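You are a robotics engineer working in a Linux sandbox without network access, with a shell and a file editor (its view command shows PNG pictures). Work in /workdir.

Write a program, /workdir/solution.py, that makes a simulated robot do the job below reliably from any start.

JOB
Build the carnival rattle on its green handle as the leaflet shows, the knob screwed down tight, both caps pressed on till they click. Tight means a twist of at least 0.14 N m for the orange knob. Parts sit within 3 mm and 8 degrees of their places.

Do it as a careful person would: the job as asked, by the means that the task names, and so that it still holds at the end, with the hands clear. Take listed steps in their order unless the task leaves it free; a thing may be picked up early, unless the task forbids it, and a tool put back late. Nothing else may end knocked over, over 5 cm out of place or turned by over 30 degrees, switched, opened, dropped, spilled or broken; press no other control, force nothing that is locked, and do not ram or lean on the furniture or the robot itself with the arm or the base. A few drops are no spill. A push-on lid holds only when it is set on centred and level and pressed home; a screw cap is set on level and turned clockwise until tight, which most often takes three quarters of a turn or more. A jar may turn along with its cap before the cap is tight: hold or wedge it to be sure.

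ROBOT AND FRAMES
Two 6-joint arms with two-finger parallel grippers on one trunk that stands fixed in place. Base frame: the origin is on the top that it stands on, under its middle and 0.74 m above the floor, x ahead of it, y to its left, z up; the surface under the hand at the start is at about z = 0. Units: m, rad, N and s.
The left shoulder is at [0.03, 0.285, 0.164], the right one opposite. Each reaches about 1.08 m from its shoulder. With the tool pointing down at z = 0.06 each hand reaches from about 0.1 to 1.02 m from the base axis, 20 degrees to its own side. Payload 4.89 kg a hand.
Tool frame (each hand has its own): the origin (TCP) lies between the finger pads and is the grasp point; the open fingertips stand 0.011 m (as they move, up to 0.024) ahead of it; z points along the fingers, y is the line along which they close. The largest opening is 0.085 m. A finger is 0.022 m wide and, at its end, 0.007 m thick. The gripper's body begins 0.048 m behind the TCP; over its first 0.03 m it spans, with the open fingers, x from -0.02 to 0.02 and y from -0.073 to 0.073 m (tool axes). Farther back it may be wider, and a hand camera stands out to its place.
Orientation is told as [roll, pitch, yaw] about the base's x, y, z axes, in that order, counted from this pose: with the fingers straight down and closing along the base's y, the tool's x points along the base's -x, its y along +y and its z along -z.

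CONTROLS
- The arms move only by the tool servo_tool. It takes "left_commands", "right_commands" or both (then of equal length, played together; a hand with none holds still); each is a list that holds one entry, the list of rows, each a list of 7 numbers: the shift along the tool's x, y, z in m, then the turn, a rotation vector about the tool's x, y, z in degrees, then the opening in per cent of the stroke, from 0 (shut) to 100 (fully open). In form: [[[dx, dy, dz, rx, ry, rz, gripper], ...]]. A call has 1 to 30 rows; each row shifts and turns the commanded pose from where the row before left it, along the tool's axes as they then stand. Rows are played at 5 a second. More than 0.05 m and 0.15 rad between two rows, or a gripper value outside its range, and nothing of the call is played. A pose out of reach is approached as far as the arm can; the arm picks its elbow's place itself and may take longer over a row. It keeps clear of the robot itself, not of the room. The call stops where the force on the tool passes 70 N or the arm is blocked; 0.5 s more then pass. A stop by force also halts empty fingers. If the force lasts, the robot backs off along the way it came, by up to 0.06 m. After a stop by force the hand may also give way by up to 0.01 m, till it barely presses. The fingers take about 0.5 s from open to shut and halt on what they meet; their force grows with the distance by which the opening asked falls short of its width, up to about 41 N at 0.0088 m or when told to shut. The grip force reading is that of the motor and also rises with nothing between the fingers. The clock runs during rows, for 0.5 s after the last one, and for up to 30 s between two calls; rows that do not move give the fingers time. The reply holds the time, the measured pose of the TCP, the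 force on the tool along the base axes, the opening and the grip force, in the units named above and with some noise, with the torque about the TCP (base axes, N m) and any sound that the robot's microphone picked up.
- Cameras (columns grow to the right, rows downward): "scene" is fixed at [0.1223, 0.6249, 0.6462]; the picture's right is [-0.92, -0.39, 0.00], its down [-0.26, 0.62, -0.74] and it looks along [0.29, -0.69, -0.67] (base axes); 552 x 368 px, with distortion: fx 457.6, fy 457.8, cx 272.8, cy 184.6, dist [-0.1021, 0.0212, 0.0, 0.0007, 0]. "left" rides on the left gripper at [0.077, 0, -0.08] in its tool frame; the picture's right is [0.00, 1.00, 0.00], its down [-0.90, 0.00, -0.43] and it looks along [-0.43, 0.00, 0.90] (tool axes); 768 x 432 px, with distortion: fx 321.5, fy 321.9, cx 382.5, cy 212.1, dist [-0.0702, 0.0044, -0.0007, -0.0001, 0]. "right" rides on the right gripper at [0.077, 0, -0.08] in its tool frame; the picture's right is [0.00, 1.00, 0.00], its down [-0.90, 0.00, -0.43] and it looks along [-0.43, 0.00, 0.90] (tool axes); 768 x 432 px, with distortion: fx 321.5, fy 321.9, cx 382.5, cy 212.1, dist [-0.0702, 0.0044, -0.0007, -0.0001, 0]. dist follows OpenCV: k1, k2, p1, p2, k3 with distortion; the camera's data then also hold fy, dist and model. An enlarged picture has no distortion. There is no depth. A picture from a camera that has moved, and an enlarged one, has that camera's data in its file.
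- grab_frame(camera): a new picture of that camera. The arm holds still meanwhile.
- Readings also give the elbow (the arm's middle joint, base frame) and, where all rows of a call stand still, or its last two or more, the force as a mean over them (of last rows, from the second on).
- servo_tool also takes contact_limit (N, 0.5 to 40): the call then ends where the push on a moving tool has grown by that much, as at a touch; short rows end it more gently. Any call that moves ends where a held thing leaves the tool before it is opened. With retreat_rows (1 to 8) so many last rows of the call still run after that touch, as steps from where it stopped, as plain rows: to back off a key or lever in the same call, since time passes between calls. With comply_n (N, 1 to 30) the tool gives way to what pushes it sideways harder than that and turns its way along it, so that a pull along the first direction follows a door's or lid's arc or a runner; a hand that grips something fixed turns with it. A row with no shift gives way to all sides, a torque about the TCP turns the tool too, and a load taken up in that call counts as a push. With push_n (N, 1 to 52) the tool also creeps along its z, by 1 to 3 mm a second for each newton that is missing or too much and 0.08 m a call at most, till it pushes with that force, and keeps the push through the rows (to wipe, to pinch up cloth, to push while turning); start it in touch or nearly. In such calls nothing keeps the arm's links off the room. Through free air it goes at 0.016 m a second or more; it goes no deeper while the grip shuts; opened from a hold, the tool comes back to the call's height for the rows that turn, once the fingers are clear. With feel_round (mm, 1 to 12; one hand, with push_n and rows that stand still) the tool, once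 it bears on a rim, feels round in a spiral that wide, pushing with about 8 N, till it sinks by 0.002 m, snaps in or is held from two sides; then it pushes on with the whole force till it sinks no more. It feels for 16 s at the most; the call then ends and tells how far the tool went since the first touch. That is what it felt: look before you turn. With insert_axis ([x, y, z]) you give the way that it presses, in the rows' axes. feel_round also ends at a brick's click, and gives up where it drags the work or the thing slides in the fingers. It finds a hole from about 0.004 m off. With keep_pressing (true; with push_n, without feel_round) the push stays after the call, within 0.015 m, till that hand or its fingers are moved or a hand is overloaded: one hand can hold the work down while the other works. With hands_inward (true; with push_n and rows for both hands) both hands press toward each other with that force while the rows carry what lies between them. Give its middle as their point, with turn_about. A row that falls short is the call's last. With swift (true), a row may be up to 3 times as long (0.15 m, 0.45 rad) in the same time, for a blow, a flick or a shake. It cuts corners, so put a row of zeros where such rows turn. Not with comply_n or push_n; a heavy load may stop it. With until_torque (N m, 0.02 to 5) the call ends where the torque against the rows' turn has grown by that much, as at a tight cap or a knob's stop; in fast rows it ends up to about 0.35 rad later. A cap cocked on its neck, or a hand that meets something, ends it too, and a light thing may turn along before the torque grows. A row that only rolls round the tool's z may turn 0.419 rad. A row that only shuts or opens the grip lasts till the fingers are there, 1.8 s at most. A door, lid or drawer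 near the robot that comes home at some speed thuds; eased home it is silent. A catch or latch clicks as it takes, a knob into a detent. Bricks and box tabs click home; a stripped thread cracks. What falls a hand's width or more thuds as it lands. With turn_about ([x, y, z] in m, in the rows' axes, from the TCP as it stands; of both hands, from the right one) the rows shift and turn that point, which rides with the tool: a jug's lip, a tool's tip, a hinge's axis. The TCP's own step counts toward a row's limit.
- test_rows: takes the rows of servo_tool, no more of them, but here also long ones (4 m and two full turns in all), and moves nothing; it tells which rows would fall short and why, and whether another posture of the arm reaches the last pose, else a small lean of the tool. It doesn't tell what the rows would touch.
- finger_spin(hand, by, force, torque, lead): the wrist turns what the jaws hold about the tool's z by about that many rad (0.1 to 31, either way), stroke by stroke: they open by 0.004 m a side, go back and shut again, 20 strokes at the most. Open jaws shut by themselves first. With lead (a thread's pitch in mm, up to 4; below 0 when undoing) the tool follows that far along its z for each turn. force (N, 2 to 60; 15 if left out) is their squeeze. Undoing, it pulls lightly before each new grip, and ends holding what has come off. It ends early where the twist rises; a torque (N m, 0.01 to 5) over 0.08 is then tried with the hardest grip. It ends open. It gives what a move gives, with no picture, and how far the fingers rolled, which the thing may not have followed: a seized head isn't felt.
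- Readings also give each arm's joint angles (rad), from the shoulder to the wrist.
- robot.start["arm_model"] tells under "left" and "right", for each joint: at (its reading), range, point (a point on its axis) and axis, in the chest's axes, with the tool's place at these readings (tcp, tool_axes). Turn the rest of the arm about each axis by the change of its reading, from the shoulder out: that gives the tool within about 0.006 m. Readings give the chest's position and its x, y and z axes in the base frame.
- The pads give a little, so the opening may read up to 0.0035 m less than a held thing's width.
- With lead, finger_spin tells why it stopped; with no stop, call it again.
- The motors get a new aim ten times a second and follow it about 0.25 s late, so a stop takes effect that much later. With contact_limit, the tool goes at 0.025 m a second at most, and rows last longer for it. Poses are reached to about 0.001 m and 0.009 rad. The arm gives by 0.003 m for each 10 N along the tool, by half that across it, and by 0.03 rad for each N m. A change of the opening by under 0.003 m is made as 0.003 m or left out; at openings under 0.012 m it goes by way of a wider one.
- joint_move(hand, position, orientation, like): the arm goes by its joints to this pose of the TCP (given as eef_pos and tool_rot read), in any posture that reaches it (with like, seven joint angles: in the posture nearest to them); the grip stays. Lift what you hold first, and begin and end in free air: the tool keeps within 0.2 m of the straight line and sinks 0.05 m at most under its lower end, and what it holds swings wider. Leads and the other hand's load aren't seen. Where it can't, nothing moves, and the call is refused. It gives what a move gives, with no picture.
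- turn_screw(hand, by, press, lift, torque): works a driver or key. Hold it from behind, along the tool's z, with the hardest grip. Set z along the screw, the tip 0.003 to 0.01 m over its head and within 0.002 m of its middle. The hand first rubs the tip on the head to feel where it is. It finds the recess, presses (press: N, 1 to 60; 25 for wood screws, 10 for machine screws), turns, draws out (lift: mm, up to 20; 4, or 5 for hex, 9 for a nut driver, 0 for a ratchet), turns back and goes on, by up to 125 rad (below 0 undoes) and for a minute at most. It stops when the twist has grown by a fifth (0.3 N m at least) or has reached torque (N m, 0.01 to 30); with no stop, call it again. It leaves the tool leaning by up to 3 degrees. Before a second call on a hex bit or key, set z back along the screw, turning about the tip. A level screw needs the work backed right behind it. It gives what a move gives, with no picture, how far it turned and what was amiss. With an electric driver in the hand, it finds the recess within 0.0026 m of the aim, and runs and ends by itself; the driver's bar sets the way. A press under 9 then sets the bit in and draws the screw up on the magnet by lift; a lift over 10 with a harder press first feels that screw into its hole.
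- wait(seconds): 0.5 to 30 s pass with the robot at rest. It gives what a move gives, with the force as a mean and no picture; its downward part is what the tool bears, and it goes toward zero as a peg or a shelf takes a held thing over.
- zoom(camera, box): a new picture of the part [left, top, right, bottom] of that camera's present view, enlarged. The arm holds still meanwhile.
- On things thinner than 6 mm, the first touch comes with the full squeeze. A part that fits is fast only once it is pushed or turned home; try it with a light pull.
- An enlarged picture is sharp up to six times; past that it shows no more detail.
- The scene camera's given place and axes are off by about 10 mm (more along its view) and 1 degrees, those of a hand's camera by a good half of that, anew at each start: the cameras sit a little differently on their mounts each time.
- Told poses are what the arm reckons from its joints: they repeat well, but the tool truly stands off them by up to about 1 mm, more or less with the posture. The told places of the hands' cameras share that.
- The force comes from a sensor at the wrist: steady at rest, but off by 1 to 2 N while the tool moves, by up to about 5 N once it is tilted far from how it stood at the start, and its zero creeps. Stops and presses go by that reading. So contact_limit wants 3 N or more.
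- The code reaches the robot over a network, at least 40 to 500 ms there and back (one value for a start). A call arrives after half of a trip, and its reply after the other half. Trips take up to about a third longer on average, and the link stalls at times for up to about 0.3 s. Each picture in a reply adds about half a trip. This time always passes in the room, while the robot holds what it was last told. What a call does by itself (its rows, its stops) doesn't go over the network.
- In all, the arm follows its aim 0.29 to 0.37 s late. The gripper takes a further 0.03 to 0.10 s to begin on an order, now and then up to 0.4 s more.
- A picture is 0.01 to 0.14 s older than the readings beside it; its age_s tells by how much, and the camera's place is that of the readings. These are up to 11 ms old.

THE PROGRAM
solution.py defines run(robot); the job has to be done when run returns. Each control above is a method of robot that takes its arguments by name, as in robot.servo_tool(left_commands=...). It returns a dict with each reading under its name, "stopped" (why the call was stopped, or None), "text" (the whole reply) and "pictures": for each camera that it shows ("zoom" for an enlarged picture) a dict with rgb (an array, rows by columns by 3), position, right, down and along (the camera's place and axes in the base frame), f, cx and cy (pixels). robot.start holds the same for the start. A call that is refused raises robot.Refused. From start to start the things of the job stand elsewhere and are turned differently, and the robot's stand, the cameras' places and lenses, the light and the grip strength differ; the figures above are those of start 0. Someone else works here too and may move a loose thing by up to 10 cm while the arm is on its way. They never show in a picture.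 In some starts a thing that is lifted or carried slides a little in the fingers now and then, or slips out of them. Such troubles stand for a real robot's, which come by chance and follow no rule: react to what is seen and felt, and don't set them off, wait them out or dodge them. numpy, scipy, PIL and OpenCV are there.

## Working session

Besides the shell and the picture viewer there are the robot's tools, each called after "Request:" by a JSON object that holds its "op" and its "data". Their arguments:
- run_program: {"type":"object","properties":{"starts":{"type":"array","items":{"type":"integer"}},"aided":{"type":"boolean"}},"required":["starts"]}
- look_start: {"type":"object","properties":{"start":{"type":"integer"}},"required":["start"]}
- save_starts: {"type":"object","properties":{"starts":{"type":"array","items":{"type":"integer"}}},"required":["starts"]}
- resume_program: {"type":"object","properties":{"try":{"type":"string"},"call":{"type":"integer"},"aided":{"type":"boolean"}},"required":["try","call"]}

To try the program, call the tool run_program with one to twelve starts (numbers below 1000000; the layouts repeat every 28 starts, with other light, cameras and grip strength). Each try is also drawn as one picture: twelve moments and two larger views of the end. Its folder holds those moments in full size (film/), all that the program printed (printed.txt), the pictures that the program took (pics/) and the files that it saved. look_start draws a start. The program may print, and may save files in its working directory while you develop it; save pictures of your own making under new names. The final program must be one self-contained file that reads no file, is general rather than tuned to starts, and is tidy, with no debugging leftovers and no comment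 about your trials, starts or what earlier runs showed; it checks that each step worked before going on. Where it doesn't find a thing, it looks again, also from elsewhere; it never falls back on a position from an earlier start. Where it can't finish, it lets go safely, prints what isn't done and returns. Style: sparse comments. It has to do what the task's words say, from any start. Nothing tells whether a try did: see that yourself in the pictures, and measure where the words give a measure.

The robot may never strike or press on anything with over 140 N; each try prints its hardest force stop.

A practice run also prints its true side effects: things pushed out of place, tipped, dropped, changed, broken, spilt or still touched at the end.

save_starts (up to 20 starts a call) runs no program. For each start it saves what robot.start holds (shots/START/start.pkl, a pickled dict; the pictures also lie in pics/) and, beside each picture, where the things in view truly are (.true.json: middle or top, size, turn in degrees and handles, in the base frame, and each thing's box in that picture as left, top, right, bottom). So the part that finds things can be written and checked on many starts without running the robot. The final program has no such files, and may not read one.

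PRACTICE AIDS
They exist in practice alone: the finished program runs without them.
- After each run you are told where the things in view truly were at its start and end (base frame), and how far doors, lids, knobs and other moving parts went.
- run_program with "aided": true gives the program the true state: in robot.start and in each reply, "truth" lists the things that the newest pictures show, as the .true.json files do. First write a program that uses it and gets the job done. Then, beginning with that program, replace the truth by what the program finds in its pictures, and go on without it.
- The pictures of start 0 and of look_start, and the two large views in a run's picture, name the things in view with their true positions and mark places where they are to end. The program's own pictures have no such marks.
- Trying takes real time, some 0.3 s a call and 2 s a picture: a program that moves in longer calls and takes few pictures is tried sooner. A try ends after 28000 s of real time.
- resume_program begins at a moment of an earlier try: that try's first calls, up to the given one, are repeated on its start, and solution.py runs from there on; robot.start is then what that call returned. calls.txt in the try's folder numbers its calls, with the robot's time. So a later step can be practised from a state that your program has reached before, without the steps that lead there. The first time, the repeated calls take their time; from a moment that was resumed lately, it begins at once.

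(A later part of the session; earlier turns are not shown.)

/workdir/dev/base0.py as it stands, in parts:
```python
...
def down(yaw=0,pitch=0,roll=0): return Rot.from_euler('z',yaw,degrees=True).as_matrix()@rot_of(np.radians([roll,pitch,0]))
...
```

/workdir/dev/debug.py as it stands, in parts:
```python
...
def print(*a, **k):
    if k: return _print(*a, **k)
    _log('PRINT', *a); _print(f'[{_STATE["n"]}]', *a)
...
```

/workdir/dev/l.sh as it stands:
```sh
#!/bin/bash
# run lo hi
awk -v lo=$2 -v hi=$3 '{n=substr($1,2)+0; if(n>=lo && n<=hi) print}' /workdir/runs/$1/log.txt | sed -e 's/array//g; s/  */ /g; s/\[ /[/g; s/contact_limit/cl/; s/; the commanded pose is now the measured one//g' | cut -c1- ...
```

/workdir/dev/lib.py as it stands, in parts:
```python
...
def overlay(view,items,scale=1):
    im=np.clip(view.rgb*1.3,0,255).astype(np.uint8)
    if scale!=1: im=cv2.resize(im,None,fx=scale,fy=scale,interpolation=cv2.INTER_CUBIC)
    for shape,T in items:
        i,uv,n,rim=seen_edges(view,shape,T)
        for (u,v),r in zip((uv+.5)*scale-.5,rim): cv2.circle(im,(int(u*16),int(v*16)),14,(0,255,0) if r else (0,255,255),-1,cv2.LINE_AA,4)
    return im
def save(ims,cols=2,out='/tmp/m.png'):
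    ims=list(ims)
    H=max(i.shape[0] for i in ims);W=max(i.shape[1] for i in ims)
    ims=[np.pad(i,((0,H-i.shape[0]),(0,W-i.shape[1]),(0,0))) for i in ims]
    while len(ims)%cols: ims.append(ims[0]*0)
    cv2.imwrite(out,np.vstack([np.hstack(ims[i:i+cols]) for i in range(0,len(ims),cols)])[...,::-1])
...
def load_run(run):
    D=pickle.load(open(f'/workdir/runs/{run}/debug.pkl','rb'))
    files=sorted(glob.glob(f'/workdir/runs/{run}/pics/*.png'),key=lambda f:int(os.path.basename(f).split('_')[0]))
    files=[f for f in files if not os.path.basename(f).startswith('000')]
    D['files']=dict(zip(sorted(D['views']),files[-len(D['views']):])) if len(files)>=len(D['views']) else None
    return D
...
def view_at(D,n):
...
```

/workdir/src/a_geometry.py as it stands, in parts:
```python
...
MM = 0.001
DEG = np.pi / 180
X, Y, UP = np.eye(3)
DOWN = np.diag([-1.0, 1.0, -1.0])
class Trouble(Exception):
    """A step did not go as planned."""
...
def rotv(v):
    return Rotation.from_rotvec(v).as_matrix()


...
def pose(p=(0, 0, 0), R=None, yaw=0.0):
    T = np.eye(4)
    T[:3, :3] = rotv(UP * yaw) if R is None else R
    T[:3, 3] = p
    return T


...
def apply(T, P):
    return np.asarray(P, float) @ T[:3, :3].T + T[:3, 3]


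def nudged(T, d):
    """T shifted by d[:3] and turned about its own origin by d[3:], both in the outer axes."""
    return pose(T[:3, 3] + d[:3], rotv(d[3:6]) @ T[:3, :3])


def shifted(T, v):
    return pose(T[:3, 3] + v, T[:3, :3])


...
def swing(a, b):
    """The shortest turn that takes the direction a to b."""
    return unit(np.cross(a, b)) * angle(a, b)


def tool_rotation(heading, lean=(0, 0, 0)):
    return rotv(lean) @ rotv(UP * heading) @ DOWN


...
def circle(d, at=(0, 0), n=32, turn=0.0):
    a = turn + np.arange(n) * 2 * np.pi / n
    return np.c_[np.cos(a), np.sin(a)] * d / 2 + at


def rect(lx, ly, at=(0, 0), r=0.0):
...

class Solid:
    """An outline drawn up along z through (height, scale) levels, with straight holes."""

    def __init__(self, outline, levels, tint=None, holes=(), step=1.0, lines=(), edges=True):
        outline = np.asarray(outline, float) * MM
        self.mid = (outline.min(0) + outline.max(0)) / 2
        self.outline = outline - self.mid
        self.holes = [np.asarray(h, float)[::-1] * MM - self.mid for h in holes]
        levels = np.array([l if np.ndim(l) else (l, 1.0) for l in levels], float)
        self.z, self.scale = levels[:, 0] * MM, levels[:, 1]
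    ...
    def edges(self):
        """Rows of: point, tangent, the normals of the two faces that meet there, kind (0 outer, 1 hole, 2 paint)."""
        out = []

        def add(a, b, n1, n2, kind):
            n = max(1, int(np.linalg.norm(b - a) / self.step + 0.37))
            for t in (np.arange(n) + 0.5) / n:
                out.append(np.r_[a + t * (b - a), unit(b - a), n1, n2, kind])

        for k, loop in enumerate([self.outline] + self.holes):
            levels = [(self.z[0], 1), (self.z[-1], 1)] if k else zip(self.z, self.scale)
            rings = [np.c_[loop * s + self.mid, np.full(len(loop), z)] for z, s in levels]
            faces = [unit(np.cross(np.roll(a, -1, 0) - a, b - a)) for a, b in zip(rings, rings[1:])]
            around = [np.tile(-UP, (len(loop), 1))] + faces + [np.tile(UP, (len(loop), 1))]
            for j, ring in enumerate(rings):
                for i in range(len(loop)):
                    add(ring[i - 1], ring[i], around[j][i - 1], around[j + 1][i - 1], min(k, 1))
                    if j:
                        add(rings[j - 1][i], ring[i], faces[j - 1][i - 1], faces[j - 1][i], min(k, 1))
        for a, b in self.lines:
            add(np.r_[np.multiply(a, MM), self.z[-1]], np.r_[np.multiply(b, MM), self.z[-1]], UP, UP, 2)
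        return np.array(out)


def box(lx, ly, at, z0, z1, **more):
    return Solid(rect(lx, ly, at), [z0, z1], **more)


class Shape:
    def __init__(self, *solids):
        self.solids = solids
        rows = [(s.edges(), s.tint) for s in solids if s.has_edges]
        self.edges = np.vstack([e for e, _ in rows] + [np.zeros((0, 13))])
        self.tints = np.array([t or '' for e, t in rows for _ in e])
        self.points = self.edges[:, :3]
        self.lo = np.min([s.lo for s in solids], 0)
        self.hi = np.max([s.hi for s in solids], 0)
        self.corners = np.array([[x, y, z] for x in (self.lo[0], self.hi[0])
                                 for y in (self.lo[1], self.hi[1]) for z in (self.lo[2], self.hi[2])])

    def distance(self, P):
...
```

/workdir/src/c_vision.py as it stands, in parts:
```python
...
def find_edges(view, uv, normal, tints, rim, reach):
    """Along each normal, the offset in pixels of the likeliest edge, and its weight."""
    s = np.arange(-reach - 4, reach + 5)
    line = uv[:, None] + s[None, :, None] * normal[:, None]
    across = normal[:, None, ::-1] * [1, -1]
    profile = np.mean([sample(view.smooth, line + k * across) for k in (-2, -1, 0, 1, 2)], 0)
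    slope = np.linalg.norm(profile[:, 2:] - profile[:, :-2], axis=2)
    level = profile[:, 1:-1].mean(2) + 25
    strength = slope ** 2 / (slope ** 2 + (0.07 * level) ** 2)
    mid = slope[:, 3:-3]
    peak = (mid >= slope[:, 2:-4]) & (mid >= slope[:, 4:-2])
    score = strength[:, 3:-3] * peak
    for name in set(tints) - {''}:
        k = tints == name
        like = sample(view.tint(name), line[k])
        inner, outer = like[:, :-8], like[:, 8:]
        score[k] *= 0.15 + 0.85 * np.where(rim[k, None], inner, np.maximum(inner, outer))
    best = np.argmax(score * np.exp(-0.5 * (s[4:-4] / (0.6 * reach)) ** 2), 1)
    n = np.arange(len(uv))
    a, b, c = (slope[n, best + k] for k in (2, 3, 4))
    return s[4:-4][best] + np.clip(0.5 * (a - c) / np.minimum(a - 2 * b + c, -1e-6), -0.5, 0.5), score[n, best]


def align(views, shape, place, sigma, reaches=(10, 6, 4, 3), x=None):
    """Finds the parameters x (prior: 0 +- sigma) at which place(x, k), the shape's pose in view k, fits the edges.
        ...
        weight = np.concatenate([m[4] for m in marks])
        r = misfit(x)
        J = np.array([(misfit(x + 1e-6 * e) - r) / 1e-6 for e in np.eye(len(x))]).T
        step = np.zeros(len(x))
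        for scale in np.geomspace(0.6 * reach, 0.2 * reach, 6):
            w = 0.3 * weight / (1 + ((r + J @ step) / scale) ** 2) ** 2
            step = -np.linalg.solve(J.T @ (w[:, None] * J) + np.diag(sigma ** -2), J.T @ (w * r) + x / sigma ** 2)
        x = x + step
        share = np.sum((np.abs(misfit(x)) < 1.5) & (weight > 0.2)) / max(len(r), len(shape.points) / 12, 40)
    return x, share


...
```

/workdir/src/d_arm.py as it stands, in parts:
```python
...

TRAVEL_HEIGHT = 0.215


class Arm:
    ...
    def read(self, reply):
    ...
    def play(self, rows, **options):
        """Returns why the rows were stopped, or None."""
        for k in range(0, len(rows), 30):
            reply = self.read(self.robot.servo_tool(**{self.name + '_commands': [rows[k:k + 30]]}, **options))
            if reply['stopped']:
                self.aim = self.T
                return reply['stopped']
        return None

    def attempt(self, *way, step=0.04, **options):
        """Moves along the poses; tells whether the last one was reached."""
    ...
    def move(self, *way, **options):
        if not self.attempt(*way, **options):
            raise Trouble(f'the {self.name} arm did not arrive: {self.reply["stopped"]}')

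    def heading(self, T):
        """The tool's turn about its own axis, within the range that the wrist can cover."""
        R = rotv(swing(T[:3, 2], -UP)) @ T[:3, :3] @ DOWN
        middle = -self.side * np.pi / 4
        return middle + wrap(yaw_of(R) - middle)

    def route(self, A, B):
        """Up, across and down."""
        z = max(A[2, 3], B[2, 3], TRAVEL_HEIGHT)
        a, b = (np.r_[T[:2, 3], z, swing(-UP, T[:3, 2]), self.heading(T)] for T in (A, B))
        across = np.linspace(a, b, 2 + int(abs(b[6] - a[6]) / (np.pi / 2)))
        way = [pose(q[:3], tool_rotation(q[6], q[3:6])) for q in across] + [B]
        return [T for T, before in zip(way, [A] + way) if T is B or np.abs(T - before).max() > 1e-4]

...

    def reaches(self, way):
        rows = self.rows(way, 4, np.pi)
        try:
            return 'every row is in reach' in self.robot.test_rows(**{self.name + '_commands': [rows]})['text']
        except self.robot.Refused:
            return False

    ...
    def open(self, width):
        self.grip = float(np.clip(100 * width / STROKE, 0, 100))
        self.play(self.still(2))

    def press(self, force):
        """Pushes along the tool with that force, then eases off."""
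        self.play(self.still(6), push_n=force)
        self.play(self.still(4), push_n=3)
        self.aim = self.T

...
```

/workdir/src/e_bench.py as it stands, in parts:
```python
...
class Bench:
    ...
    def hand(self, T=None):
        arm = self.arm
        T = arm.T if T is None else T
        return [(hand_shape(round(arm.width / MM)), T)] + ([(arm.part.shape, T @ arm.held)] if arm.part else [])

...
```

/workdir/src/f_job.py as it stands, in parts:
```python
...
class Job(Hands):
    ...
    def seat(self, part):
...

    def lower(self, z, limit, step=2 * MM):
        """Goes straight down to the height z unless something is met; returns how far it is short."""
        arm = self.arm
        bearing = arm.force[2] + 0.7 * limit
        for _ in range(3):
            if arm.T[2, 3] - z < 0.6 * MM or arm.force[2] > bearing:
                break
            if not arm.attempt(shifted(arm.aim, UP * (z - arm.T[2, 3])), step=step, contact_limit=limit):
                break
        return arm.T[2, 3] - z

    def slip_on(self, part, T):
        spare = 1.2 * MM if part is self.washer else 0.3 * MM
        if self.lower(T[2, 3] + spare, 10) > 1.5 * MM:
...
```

View /tmp/m.png

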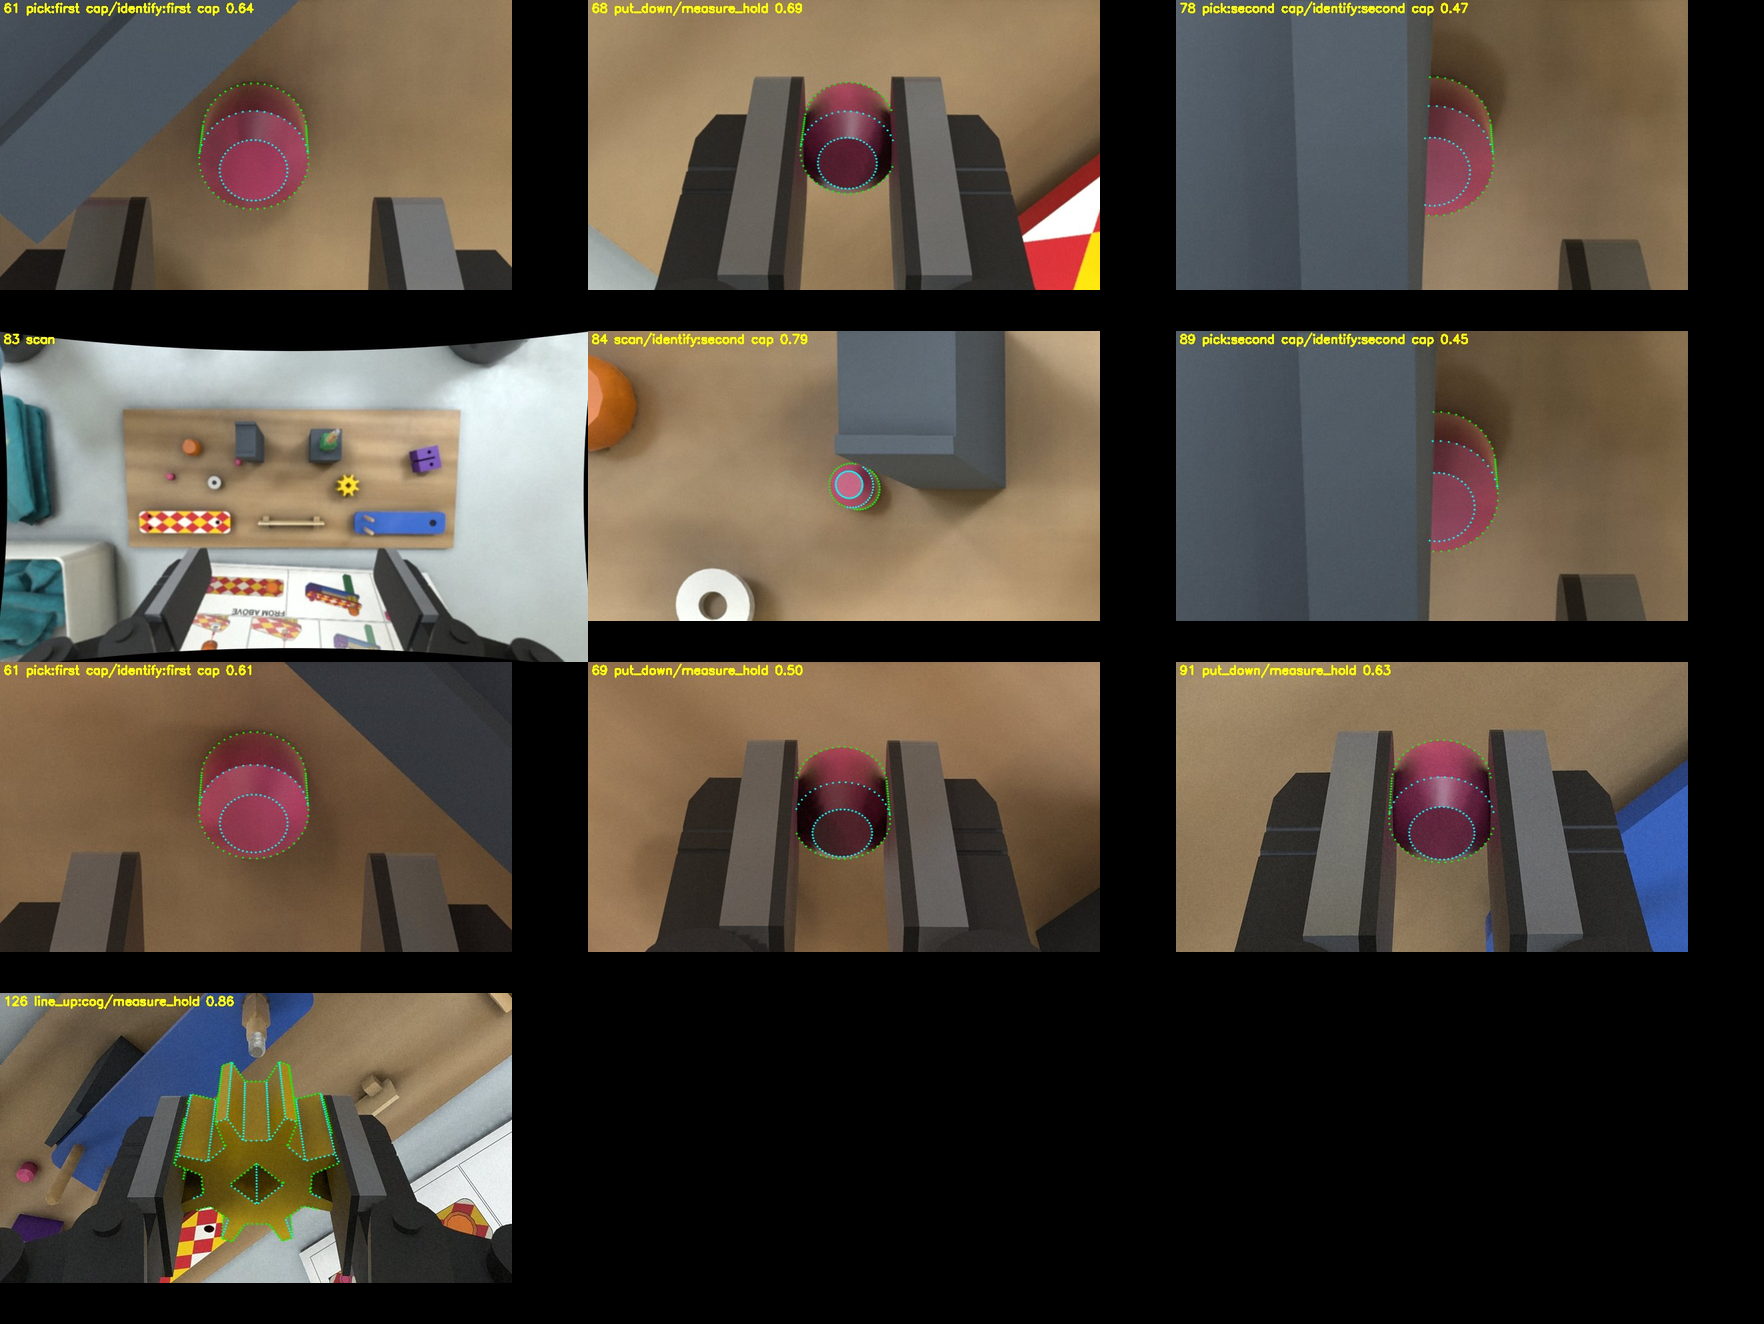

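```bash
cd /workdir && dev/l.sh 018_start2 114 126 150 | grep -vE '>'; dev/l.sh 018_start3 172 189 170 | grep -vE '>'; cat > dev/t1.py <<'E'
exec(open('/workdir/dev/lib.py').read())
ims=[]
for run,n in(('018_start0',120),('018_start2',169),('018_start3',174)):
    D=load_run(run);J,v=view_at(D,n);arm=J.arm;part=arm.part;v.screens=J.hand()[:1]
    print('prior',arm.held[:3,3]*1e3,np.degrees(arm.held[:2,2]))
    x,share=align([v],part.shape,lambda x,k:arm.T@nudged(arm.held,x),[2*MM,MM,2*MM,DEG,3*DEG,2*DEG],(14,10,6,4,3,3))
    print(run,x[:3]*1e3,np.degrees(x[3:]),share)
    ims.append(overlay(v,[(part.shape,arm.T@arm.held)],2)[:,620:920]);ims.append(overlay(v,[],2)[:,620:920])
save(ims,6)
E
python3 dev/t1.py
```

```text
[114 216s] fit 114 fit:blue plate/confirm:blue plate 0.96 436 (([58.17, 0.57, 99.72]), ([0.12, 0.15, 0.23]))
[115 216s] plan left cost 0.05 pick -86 lean 0 put -45 open 0.010000000000000002
[116 218s] servo l 2 p [288.8 -23.3 184.5] r [0.1 0.2 -89.9] F [0.7 -0.2 0.2] M [0.02 0.08 -0.03] w 0.0464 
[117 220s] servo l 10 p [287.5 174.5 109.8] r [0.1 -0.1 -85.6] F [0.2 -0.4 0.9] M [0.05 -0.02 -0.01] w 0.0464 
[118 223s] servo l 10 {'cl': 6} p [287.8 173.9 66.9] r [0.2 -0.1 -85.6] F [0.5 -0.1 0.5] M [0.02 0.04 -0.01] w 0.0464 
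[119 223s] fit 119 pick:cog/identify:cog 0.91 633 (([-139.18, 0.28, 23.16]), ([0.08, -0.05, 49.05]))
[120 227s] servo l 10 {'cl': 6} p [288.1 173.8 40.5] r [0.1 -0.1 -85.6] F [0.9 0.1 0.4] M [0.01 0.1 0. ] w 0.0464 
[121 229s] servo l 2 p [288. 173.9 40.5] r [0.1 -0.1 -85.8] F [0.9 -0.3 0.5] M [0.05 0.1 0. ] w 0.036 
[122 231s] servo l 6 p [287.7 174.1 60.8] r [0.1 -0.1 -85.8] F [0.4 -0.3 -0.3] M [0.06 0.05 -0.03] w 0.036 
[123 232s] servo l 4 p [288.2 174. 110.5] r [0.1 -0.1 -85.8] F [0.3 0.2 0. ] M [-0.01 0.02 -0.01] w 0.036 
[124 235s] servo l 11 p [287.6 34.3 213.4] r [0.3 0.3 -45.1] F [0.6 0.2 0.2] M [-0.02 0.08 -0.01] w 0.036 
[125 235s] fit 125 line_up:cog/sight_guide:cog 0.93 300 (([-0.1 , -0.13, 0.18]), ([-0.02, 0.05, -0.17]))
[126 235s] fit 126 line_up:cog/measure_hold 0.86 546 (([0.48, -0.8 , 200.97]), ([0.25, 0.5 , 89.85]))
[126 235s] held [0.23 0.01 11.96] axis [-0.17 0.06]
[172 344s] servo r 9 p [289.4 -73.1 215.2] r [0. 0.1 89.4] F [0.4 0.2 -0.1] M [-0.02 0.06 -0.01] w 0.0029 
[173 344s] fit 173 line_up:tongue/sight_guide:tongue:block 0.91 221 (([118.12, 0.67, 115.25]), ([-0.13, -0.07, -0.52]))
[174 344s] fit 174 line_up:tongue/measure_hold 0.88 239 (([71.6 , 1.06, 198.5 ]), ([-0.3 , 0.25, -0.76]))
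[174 344s] held [13.27 -0.09 16.96] axis [0.36 -0.31]
[175 347s] servo r 4 p [289.8 -73. 159.6] r [-0.4 0.5 89.9] F [0.1 -0.1 0. ] M [0. 0.03 -0.01] w 0.0029 
[176 349s] servo r 4 p [288.4 -72.7 159.9] r [-0.3 0.5 89.5] F [0.3 0.2 0. ] M [-0.03 0.06 -0.02] w 0.0029 
[177 351s] servo r 4 p [289.6 -73.4 160. ] r [-0.3 0.5 89.6] F [0.1 0. -0.3] M [0.01 0.02 0. ] w 0.0029 
[178 352s] servo r 4 p [288.9 -72.3 159.9] r [-0.3 0.5 89.5] F [0.5 0.1 0.3] M [-0.01 0.09 -0.02] w 0.0029 
[179 354s] servo r 4 p [289.4 -73.2 159.6] r [-0.1 0.1 90. ] F [-0.1 -0.1 0. ] M [0.01 0.01 -0.02] w 0.0029 
[180 356s] servo r 4 p [288.8 -72.1 160. ] r [-0.4 0.5 89.5] F [0. 0. 0.] M [0. 0.02 -0.01] w 0.0029 
[181 357s] servo r 4 p [289.5 -73. 159.5] r [-0.4 0.5 89.8] F [0.1 -0.1 -0.3] M [0.02 0.02 -0.01] w 0.0029 
[182 359s] servo r 4 p [289.6 -72.7 159.6] r [-0.2 0.2 89.4] F [0.1 0.2 0.2] M [-0.03 0.02 -0.01] w 0.0029 
[183 363s] servo r 16 {'cl': 10} p [289.6 -72.3 132.3] r [-0.2 0.2 89.4] F [0.4 0.3 2.7] M [0.01 0.04 0. ] w 0.0029 
[184 364s] servo r 2 {'cl': 10} p [289.7 -72.3 132.2] r [-0.2 0.2 89.4] F [-0.6 -0.4 5.6] M [-0.03 0.03 -0.01] w 0.0029 
[185 366s] servo r 2 {'cl': 10} p [289.8 -72.2 132.2] r [-0.2 0.2 89.4] F [-1.2 -0.8 8.6] M [-0.06 0.03 -0.02] w 0.0029 
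[186 368s] servo r 2 p [289.8 -72.2 132.2] r [-0.2 0.2 89.4] F [0.1 0.1 0.1] M [-0.02 0.02 0. ] w 0.0109 
[187 370s] servo r 5 p [289.9 -72.4 148.8] r [-0.2 0.2 89.4] F [0. -0.1 -0.4] M [0.02 0.02 -0.03] w 0.0109 
[188 371s] servo r 3 p [289.9 -72.7 199.6] r [-0.2 0.2 89.4] F [0.1 -0.2 -0.6] M [0.03 0.02 -0.03] w 0.0109 
[189 371s] PRINT tongue confirm 0.98 [0.89 0.59 2.16]
[189 371s] fit 189 fit:tongue/confirm:tongue 0.98 318 (([70.73, 1.99, 116.34]), ([0.04, 0.28, -0.8 ]))
prior [12.75 -0.44 18.62] [-0.21  0.18]
018_start0 [ 0.29  0.53 -0.24] [ 0.52 -2.33 -0.09] 0.7396694214876033
prior [13.49  0.2  19.71] [-0.01  0.03]
018_start2 [ 1.11 -0.19 -1.09] [-0.03  0.4  -0.12] 0.8461538461538461
prior [12.84  0.07 18.85] [ 0.2  -0.25]
018_start3 [ 0.42 -0.17 -1.88] [-0.06 -0.16  0.17] 0.8828451882845189
```

View /tmp/m.png

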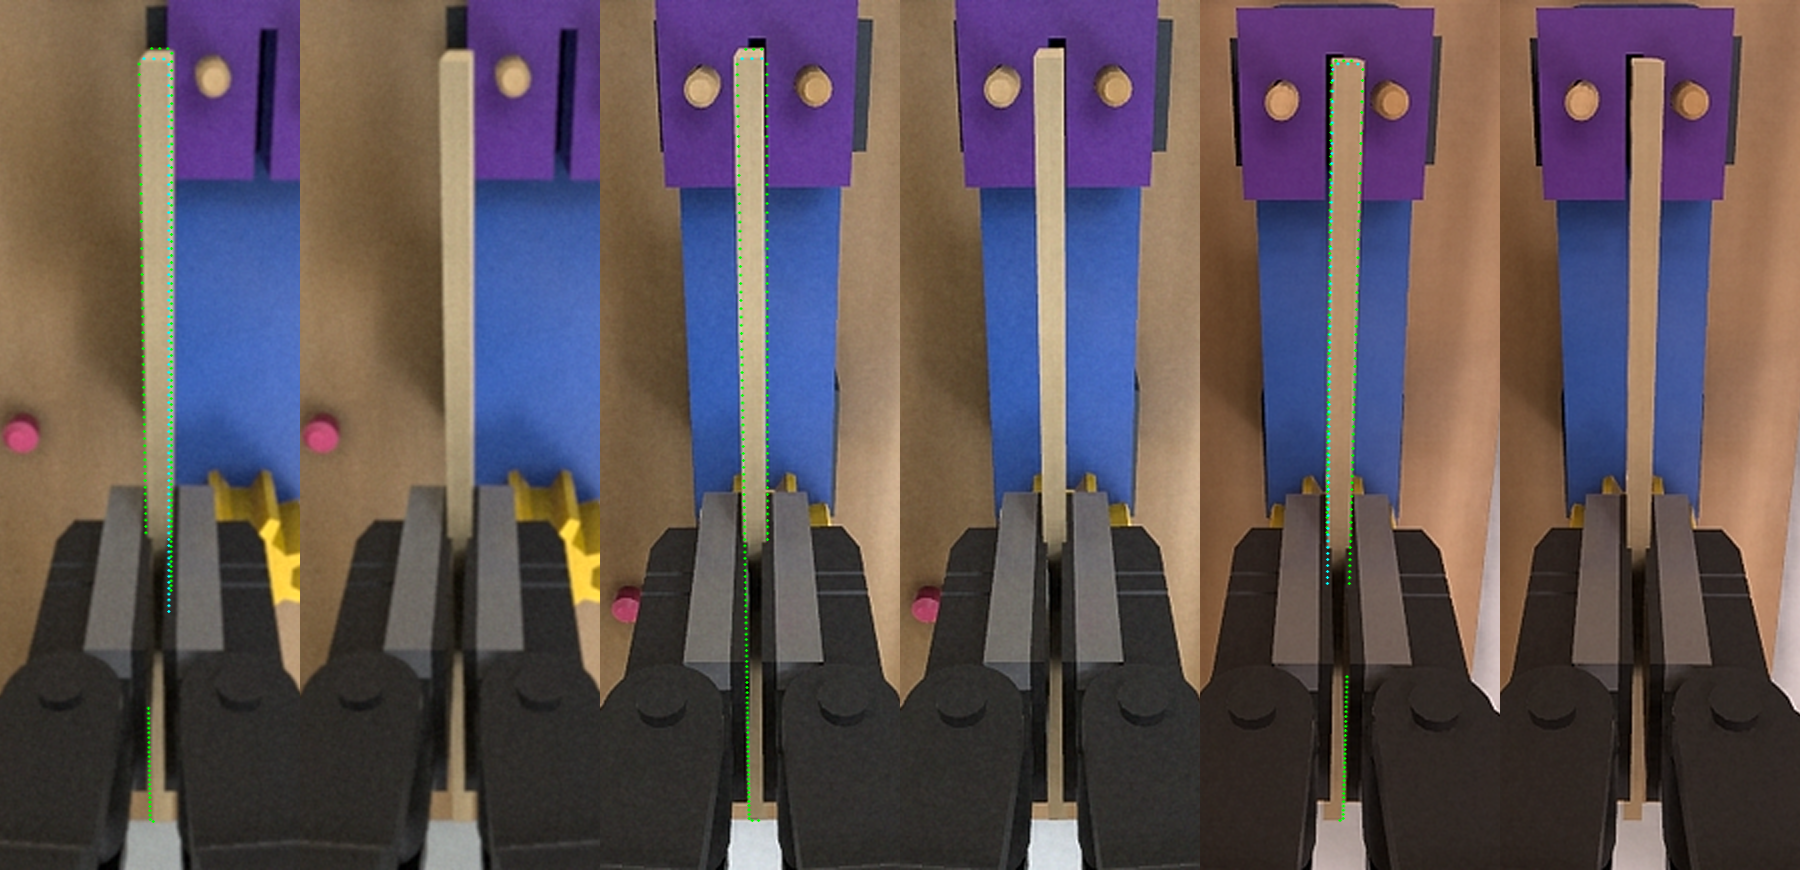

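```bash
cd /workdir && cp -r src src_v1 && python3 - <<'E'
p='src/a_geometry.py';s=open(p).read()
s=s.replace("""def tool_rotation(heading""","""def turned(axis, degrees):
    return pose(R=rotv(axis * degrees * DEG))


def corners(centre, half):
    return centre + np.array(list(product((-1, 1), repeat=3))) * half


def tool_rotation(heading""")
s=s.replace("""        for a, b in self.lines:
            add(np.r_[np.multiply(a, MM), self.z[-1]], np.r_[np.multiply(b, MM), self.z[-1]], UP, UP, 2)
""","""        for a, b in np.multiply(self.lines, MM):
            add(a, b, *[UP * np.sign(a[2])] * 2, 2)
""")
s=s.replace("(0 outer, 1 hole, 2 paint)","(0 outer, 1 hole, 2 mark)")
s=s.replace("""        self.corners = np.array([[x, y, z] for x in (self.lo[0], self.hi[0])
                                 for y in (self.lo[1], self.hi[1]) for z in (self.lo[2], self.hi[2])])
""","""        self.corners = corners((self.lo + self.hi) / 2, (self.hi - self.lo) / 2)
""")
s=s.replace("""class Solid:
""","""def ring(d, z):
    P = np.c_[circle(d, n=24), np.full(24, z)]
    return list(zip(P, np.roll(P, 1, 0)))


class Solid:
""")
s=s.replace("with straight holes.","with straight holes and marks on its ends.")
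open(p,'w').write(s)
p='src/c_vision.py';s=open(p).read()
s=s.replace("""        score[k] *= 0.15 + 0.85 * np.where(rim[k, None], inner, np.maximum(inner, outer))
""","""        least = 0.15 if name == 'grey' else 0.45
        score[k] *= least + (1 - least) * np.where(rim[k, None], inner, np.maximum(inner, outer))
""")
s=s.replace("(weight > 0.2))","(weight > 0.16))")
open(p,'w').write(s)
E
cat > src/b_models.py <<'E'


# ---------------------------------------------------------------- the kit
# Rig frame: the origin lies on the table under the handle, x runs to the post, y to the leaflet.

BOARD_TOP = 11 * MM
BOARD = Shape(box(600, 250, (55, 55), -20, 11, edges=False))
HOLDERS = Shape(*[box(10, 20, (55 + x, 130), 11, 23, edges=False) for x in (-42, 42)],
                *[box(10, 30, (mid + x, 130), 11, 19, edges=False) for mid in (-137, 243) for x in (-60, 60)],
                box(14, 14, (190, 60), 11, 19, edges=False))
POST = Shape(box(28, 48, (118, 0), 11, 96, tint='grey', step=2),
             *[box(28, 4.3, (118, y), 96, 100, tint='grey', step=2) for y in (-21.85, 21.85)])
STAND = Shape(box(48, 48, (0, 0), 11, 61, tint='grey', step=2))
RIG = Shape(*STAND.solids, *POST.solids)
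HANDLE = Shape(Solid(rect(20, 20, r=4.5), [16, 96], edges=False),
               Solid(circle(12.1, n=16), [96, 100, (102, 0.83)]),
               Solid(rect(8, 8), [102, 124.5, (126, 0.76)]),
               Solid(circle(7.7, n=16), [126, 136, (137.6, 0.79)], step=0.5),
               Solid(circle(6.1, n=16), [137.6, 146.5, (148, 0.66)], step=0.5))

PLATE = rect(160, 38, r=8)
PINS = [(62, 10.5), (62, -10.5)]
PIN_TIPS = Shape(*[Solid(circle(6.05, at, n=24), [27, 37.2, (39.2, 0.73)], step=0.5) for at in PINS])
DIAMONDS = [((80 / 3 * (i + a - 3), s * 9.5, 3), (80 / 3 * (i - 2.5), s * 19 * b, 3))
            for i in range(6) for s in (1, -1) for a in (0, 1) for b in (0, 1)]
TOOTH = np.array([(12.35, -2.1, 0), (18.95, -1.35, 0), (18.95, 1.35, 0), (12.35, 2.1, 0)])
TEETH = np.vstack([apply(turned(UP, 22.5 + 45 * k), TOOTH)[:, :2] for k in range(8)])
SLOTTED = [(18, 19), (-18, 19), (-18, 1.75), (10, 1.75), (10, -1.75), (-18, -1.75), (-18, -19), (18, -19)]
FLIP = turned(X, 180)


class Grip:
    """Two opposite faces of a part: their distance, middle and half sizes, and how far the fingertips go past."""

    def __init__(self, turn, width, middle, half, depth, cost=0.0):
        self.frame = pose(np.multiply(middle, MM)) @ turn @ pose(R=DOWN)
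        self.width, self.depth, self.cost = width * MM, depth * MM, cost
        self.face = np.array([(a * half[0], 0, b * half[1]) for a, b in product(np.linspace(-1, 1, 7), repeat=2)]) * MM


class Thing:
    def __init__(self, shape):
        self.shape, self.T = shape, None


class Part(Thing):
    """A loose part. Its seat and its holder (home) are in the rig frame; it goes on from the height entry and may
    first come to rest up to proud over its seat. Sides are the other ways in which it can lie."""

    def __init__(self, name, colour, shape, grips, seat, entry, sides, proud=1.5, turns=1, flips=False, home=None):
        super().__init__(shape)
        self.name, self.colour, self.grips, self.sides = name, colour, grips, sides
        self.seat, self.entry, self.proud = pose(np.multiply(seat, MM)), entry * MM, proud * MM
        self.turns, self.flips = turns, flips
        self.alike = [turned(UP, 360 * k / turns) @ F for k in range(turns) for F in [pose(), FLIP][:1 + flips]]
        self.home = home and pose(np.multiply(home, MM))
        self.radius = np.linalg.norm(shape.points[:, :2], axis=1).max()
        self.long = self.radius > 0.04
        self.fitted = False

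    def bottom(self, T):
        return apply(T, self.shape.points)[:, 2].min()

    def tilt(self, T):
        return np.arccos(np.clip(abs(T[2, 2]) if self.flips else T[2, 2], -1, 1))


def kit():
    """The parts in the leaflet's order."""
    def around(step, start, width, z, half, depth):
        return [Grip(turned(UP, a), width, (0, 0, z), half, depth) for a in range(start, 360, step)]

    def along(places, width, half, depth, turn=pose()):
        return [Grip(turn @ turned(UP, a), width, (x, 0, 0), (9, half), depth, cost)
                for a in (0, 180) for x, cost in places]

    plate_grips = along([(0, 0), (15, 0.15), (-15, 0.15), (35, 1), (-35, 1), (-55, 1.5)], 38, 3, 6.5)
    tongue_grips = (along([(13, 0), (-13, 0), (0, 0.5), (30, 1.5), (-30, 1.5)], 3, 11, 5)
                    + along([(x, 0) for x in (0, 38, -38, 46, -46)], 22, 1.5, 4, turned(X, 90)))
    on_edge = [turned(X, 90), turned(X, -90)]
    cap = Shape(Solid(circle(13.1, n=48), [(-6, 0.8), -4.7, 3.5, (6, 0.61)], 'pink', step=0.6, lines=ring(6.4, -6)))
    return [
        Part('blue plate', 'blue',
             Shape(Solid(PLATE, [-3, 3], 'blue', [circle(12.5, (-58, 0))], step=2),
                   *[Solid(circle(6.05, at, n=24), [3, 37.2, (39.2, 0.73)]) for at in PINS]),
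             plate_grips, (58, 0, 99), 148, [turned(Y, -14.3) @ FLIP, turned(X, 99), turned(X, -99)] + on_edge,
             home=(-137, 130, 22)),
        Part('cog', 'yellow', Shape(Solid(TEETH, [-12, 12], 'yellow', [rect(8.5, 8.5)])),
             around(45, 0, 36, 0, (7, 12), 6), (0, 0, 114), 148, [on_edge[0], on_edge[0] @ turned(UP, 45)],
             turns=4, flips=True),
        Part('block', 'purple',
             Shape(Solid(SLOTTED, [-12, 12], 'purple', [circle(6.6, (2, y)) for _, y in PINS])),
             around(180, 0, 38, 0, (10, 10), 6) + around(180, 90, 36, 0, (10, 10), 6),
             (118, 0, 114), 138, [on_edge[0], turned(Y, 90), turned(Y, -90)], flips=True),
        Part('tongue', None, Shape(box(113.2, 3, (0, 0), -11, 11)),
             tongue_grips, (70.5, 0, 113), 126, on_edge[:1], proud=3, turns=2, flips=True, home=(55, 130, 26)),
        Part('checked plate', 'red',
             Shape(Solid(PLATE, [-3, 3], None, [circle(8.3, (-58, 0))] + [circle(6.7, at) for at in PINS],
                         step=2, lines=DIAMONDS)),
             plate_grips, (58, 0, 129), 148, [FLIP] + on_edge, proud=2, home=(243, 130, 22)),
        Part('washer', None, Shape(Solid(circle(22, n=48), [-2, 2], 'grey', [circle(8.5)])),
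             around(15, 0, 22, 0, (0, 2), 2), (0, 0, 134), 148, on_edge[:1],
             proud=2.5, turns=24, flips=True, home=(190, 60, 21)),
        Part('knob', 'orange',
             Shape(Solid(circle(28.1, n=12), [(-9, 0.89), -7.5, 5, (9, 0.783)], 'orange', lines=ring(6.4, -9))),
             around(30, 15, 27, -1.2, (3.5, 6.2), 4.8), (0, 0, 146.7), 148, [FLIP, on_edge[0] @ turned(UP, 15)],
             proud=4.5, turns=12),
        *[Part(name, 'pink', cap, around(15, 0, 13, -0.6, (0, 4.1), 2.9), (120, y, 139), 138, [FLIP, on_edge[0]],
               proud=2.5, turns=24) for name, y in (('first cap', 10.5), ('second cap', -10.5))]]


# ---------------------------------------------------------------- the hand

STROKE = 0.0852


def tip(width):
    """How far the fingertips stand ahead of the TCP at an opening."""
    return np.sqrt(0.0572 ** 2 - (width / 2 - 0.0055) ** 2) - 0.0329


def hand_boxes(opening_mm):
    """Fingers, knuckles, palm, neck, plug and camera."""
    w, t = opening_mm / 2, tip(opening_mm * MM) / MM
    fingers = [(22, thick, (0, s * (w + thick / 2)), t - top, t - end)
               for thick, top, end in ((7.6, 7, 0), (15, 43, 7)) for s in (1, -1)]
    knuckles = [(40, 0.4 * w + 35, (0, s * (0.8 * w + 17.5)), -48, t - 42) for s in (1, -1)]
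    return fingers + knuckles + [(41, 150, (0, 0), -80, -44), (60, 96, (0, 0), -100, -80),
                                 (28, 40, (-44, 0), -124, -82), (70, 54, (67, 0), -122, -78)]


@lru_cache(None)
def hand_shape(opening_mm, boxes=7):
    return Shape(*[box(*b, edges=False) for b in hand_boxes(opening_mm)[:boxes]])


@lru_cache(None)
def hand_points(opening_mm, coarse=False):
    """Points on the hand, its camera and the wrist."""
    def shell(lx, ly, at, z0, z1, step):
        axes = [np.linspace(a, b, 2 + int((b - a) / step)) for a, b in
                ((at[0] - lx / 2, at[0] + lx / 2), (at[1] - ly / 2, at[1] + ly / 2), (z0, z1))]
        grid = np.stack(np.meshgrid(*axes), -1).reshape(-1, 3)
        return grid[np.any((grid == grid.min(0)) | (grid == grid.max(0)), 1)]

    points = [shell(*b, 25 if coarse else 3 if k < 4 else 6) for k, b in enumerate(hand_boxes(opening_mm))]
    points += [np.c_[circle(np.interp(z, (135, 190), (80, 110))), np.full(32, -z)]
               for z in range(90, 320, 45 if coarse else 9)]
    return np.vstack(points) * MM
E
python3 - <<'E'
p='/workdir/src/d_arm.py';s=open(p).read()
s=s.replace("TRAVEL_HEIGHT = 0.215\n","CLEAR_HEIGHT = 0.185\n")
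s=s.replace("""            if reply['stopped']:
                self.aim = self.T
                return reply['stopped']
""","""            if self.part and self.width < 1.2 * MM:
                self.aim = self.T
                raise Trouble(f'the {self.part.name} slipped out of the fingers')
            if reply['stopped']:
                self.aim = self.T
                return reply['stopped']
""")
a=s.index("    def route(");b=s.index("    def reaches")
s=s[:a]+'''    def outline(self):
        """Points on the hand and its load, in the tool frame."""
        load = [apply(self.held, self.part.shape.corners)] if self.part else []
        return np.vstack([hand_points(round(self.width / MM), True)] + load)

    def route(self, *stations):
        """Up, across and down."""
        keys = [np.r_[T[:3, 3], swing(-UP, T[:3, 2]), self.heading(T)] for T in stations]
        way, outline = [], self.outline()
        for a, b in zip(keys, keys[1:]):
            for q in np.linspace(a, b, 2 + int(np.abs(b - a)[3:].max())):
                T = pose(q[:3], tool_rotation(q[6], q[3:6]))
                way.append(shifted(T, UP * max(0, CLEAR_HEIGHT - apply(T, outline)[:, 2].min())))
        way = [T for T, before in zip(way, [stations[0]] + way) if np.abs(T - before).max() > 1e-4]
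        return way if way and np.abs(way[-1] - stations[-1]).max() < 1e-4 else way + [stations[-1]]

    def travel(self, goal, gently=False):
        """Goes to the goal over the top of everything, by a detour if the straight way is out of reach."""
        detours = [[pose((x, y * self.side, 0.3), tool_rotation(self.heading(goal) * share))]
                   for x, y, share in ((0.36, 0.1, 0.5), (0.34, 0.3, 0), (0.4, -0.1, 1))]
        for via in [[]] + detours:
            way = self.route(self.aim, *via, goal)
            if via and not self.reaches(way):
                continue
            descent = [way.pop()] if gently and len(way) > 1 and way[-2][2, 3] > goal[2, 3] + MM else []
            if self.attempt(*way):
                return self.move(*descent, step=5 * MM, contact_limit=8) if descent else None
            if self.reply['stopped']:
                break
        raise Trouble(f'the {self.name} arm could not get there')

'''+s[b:]
s=s.replace("""    def press(self, force):
""","""    def lower(self, z, limit, step=2 * MM):
        \"\"\"Goes straight down to the height z; tells whether something was met before.\"\"\"
        bearing = self.force[2] + 0.6 * limit
        for _ in range(3):
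            if self.T[2, 3] < z + 0.6 * MM:
                break
            self.attempt(shifted(self.aim, UP * (z - self.T[2, 3])), step=step, contact_limit=limit)
            if self.reply['stopped'] or self.force[2] > bearing:
                return True
        return False

    def press(self, force):
""")
open(p,'w').write(s)
E
```

```text
(no output)
```

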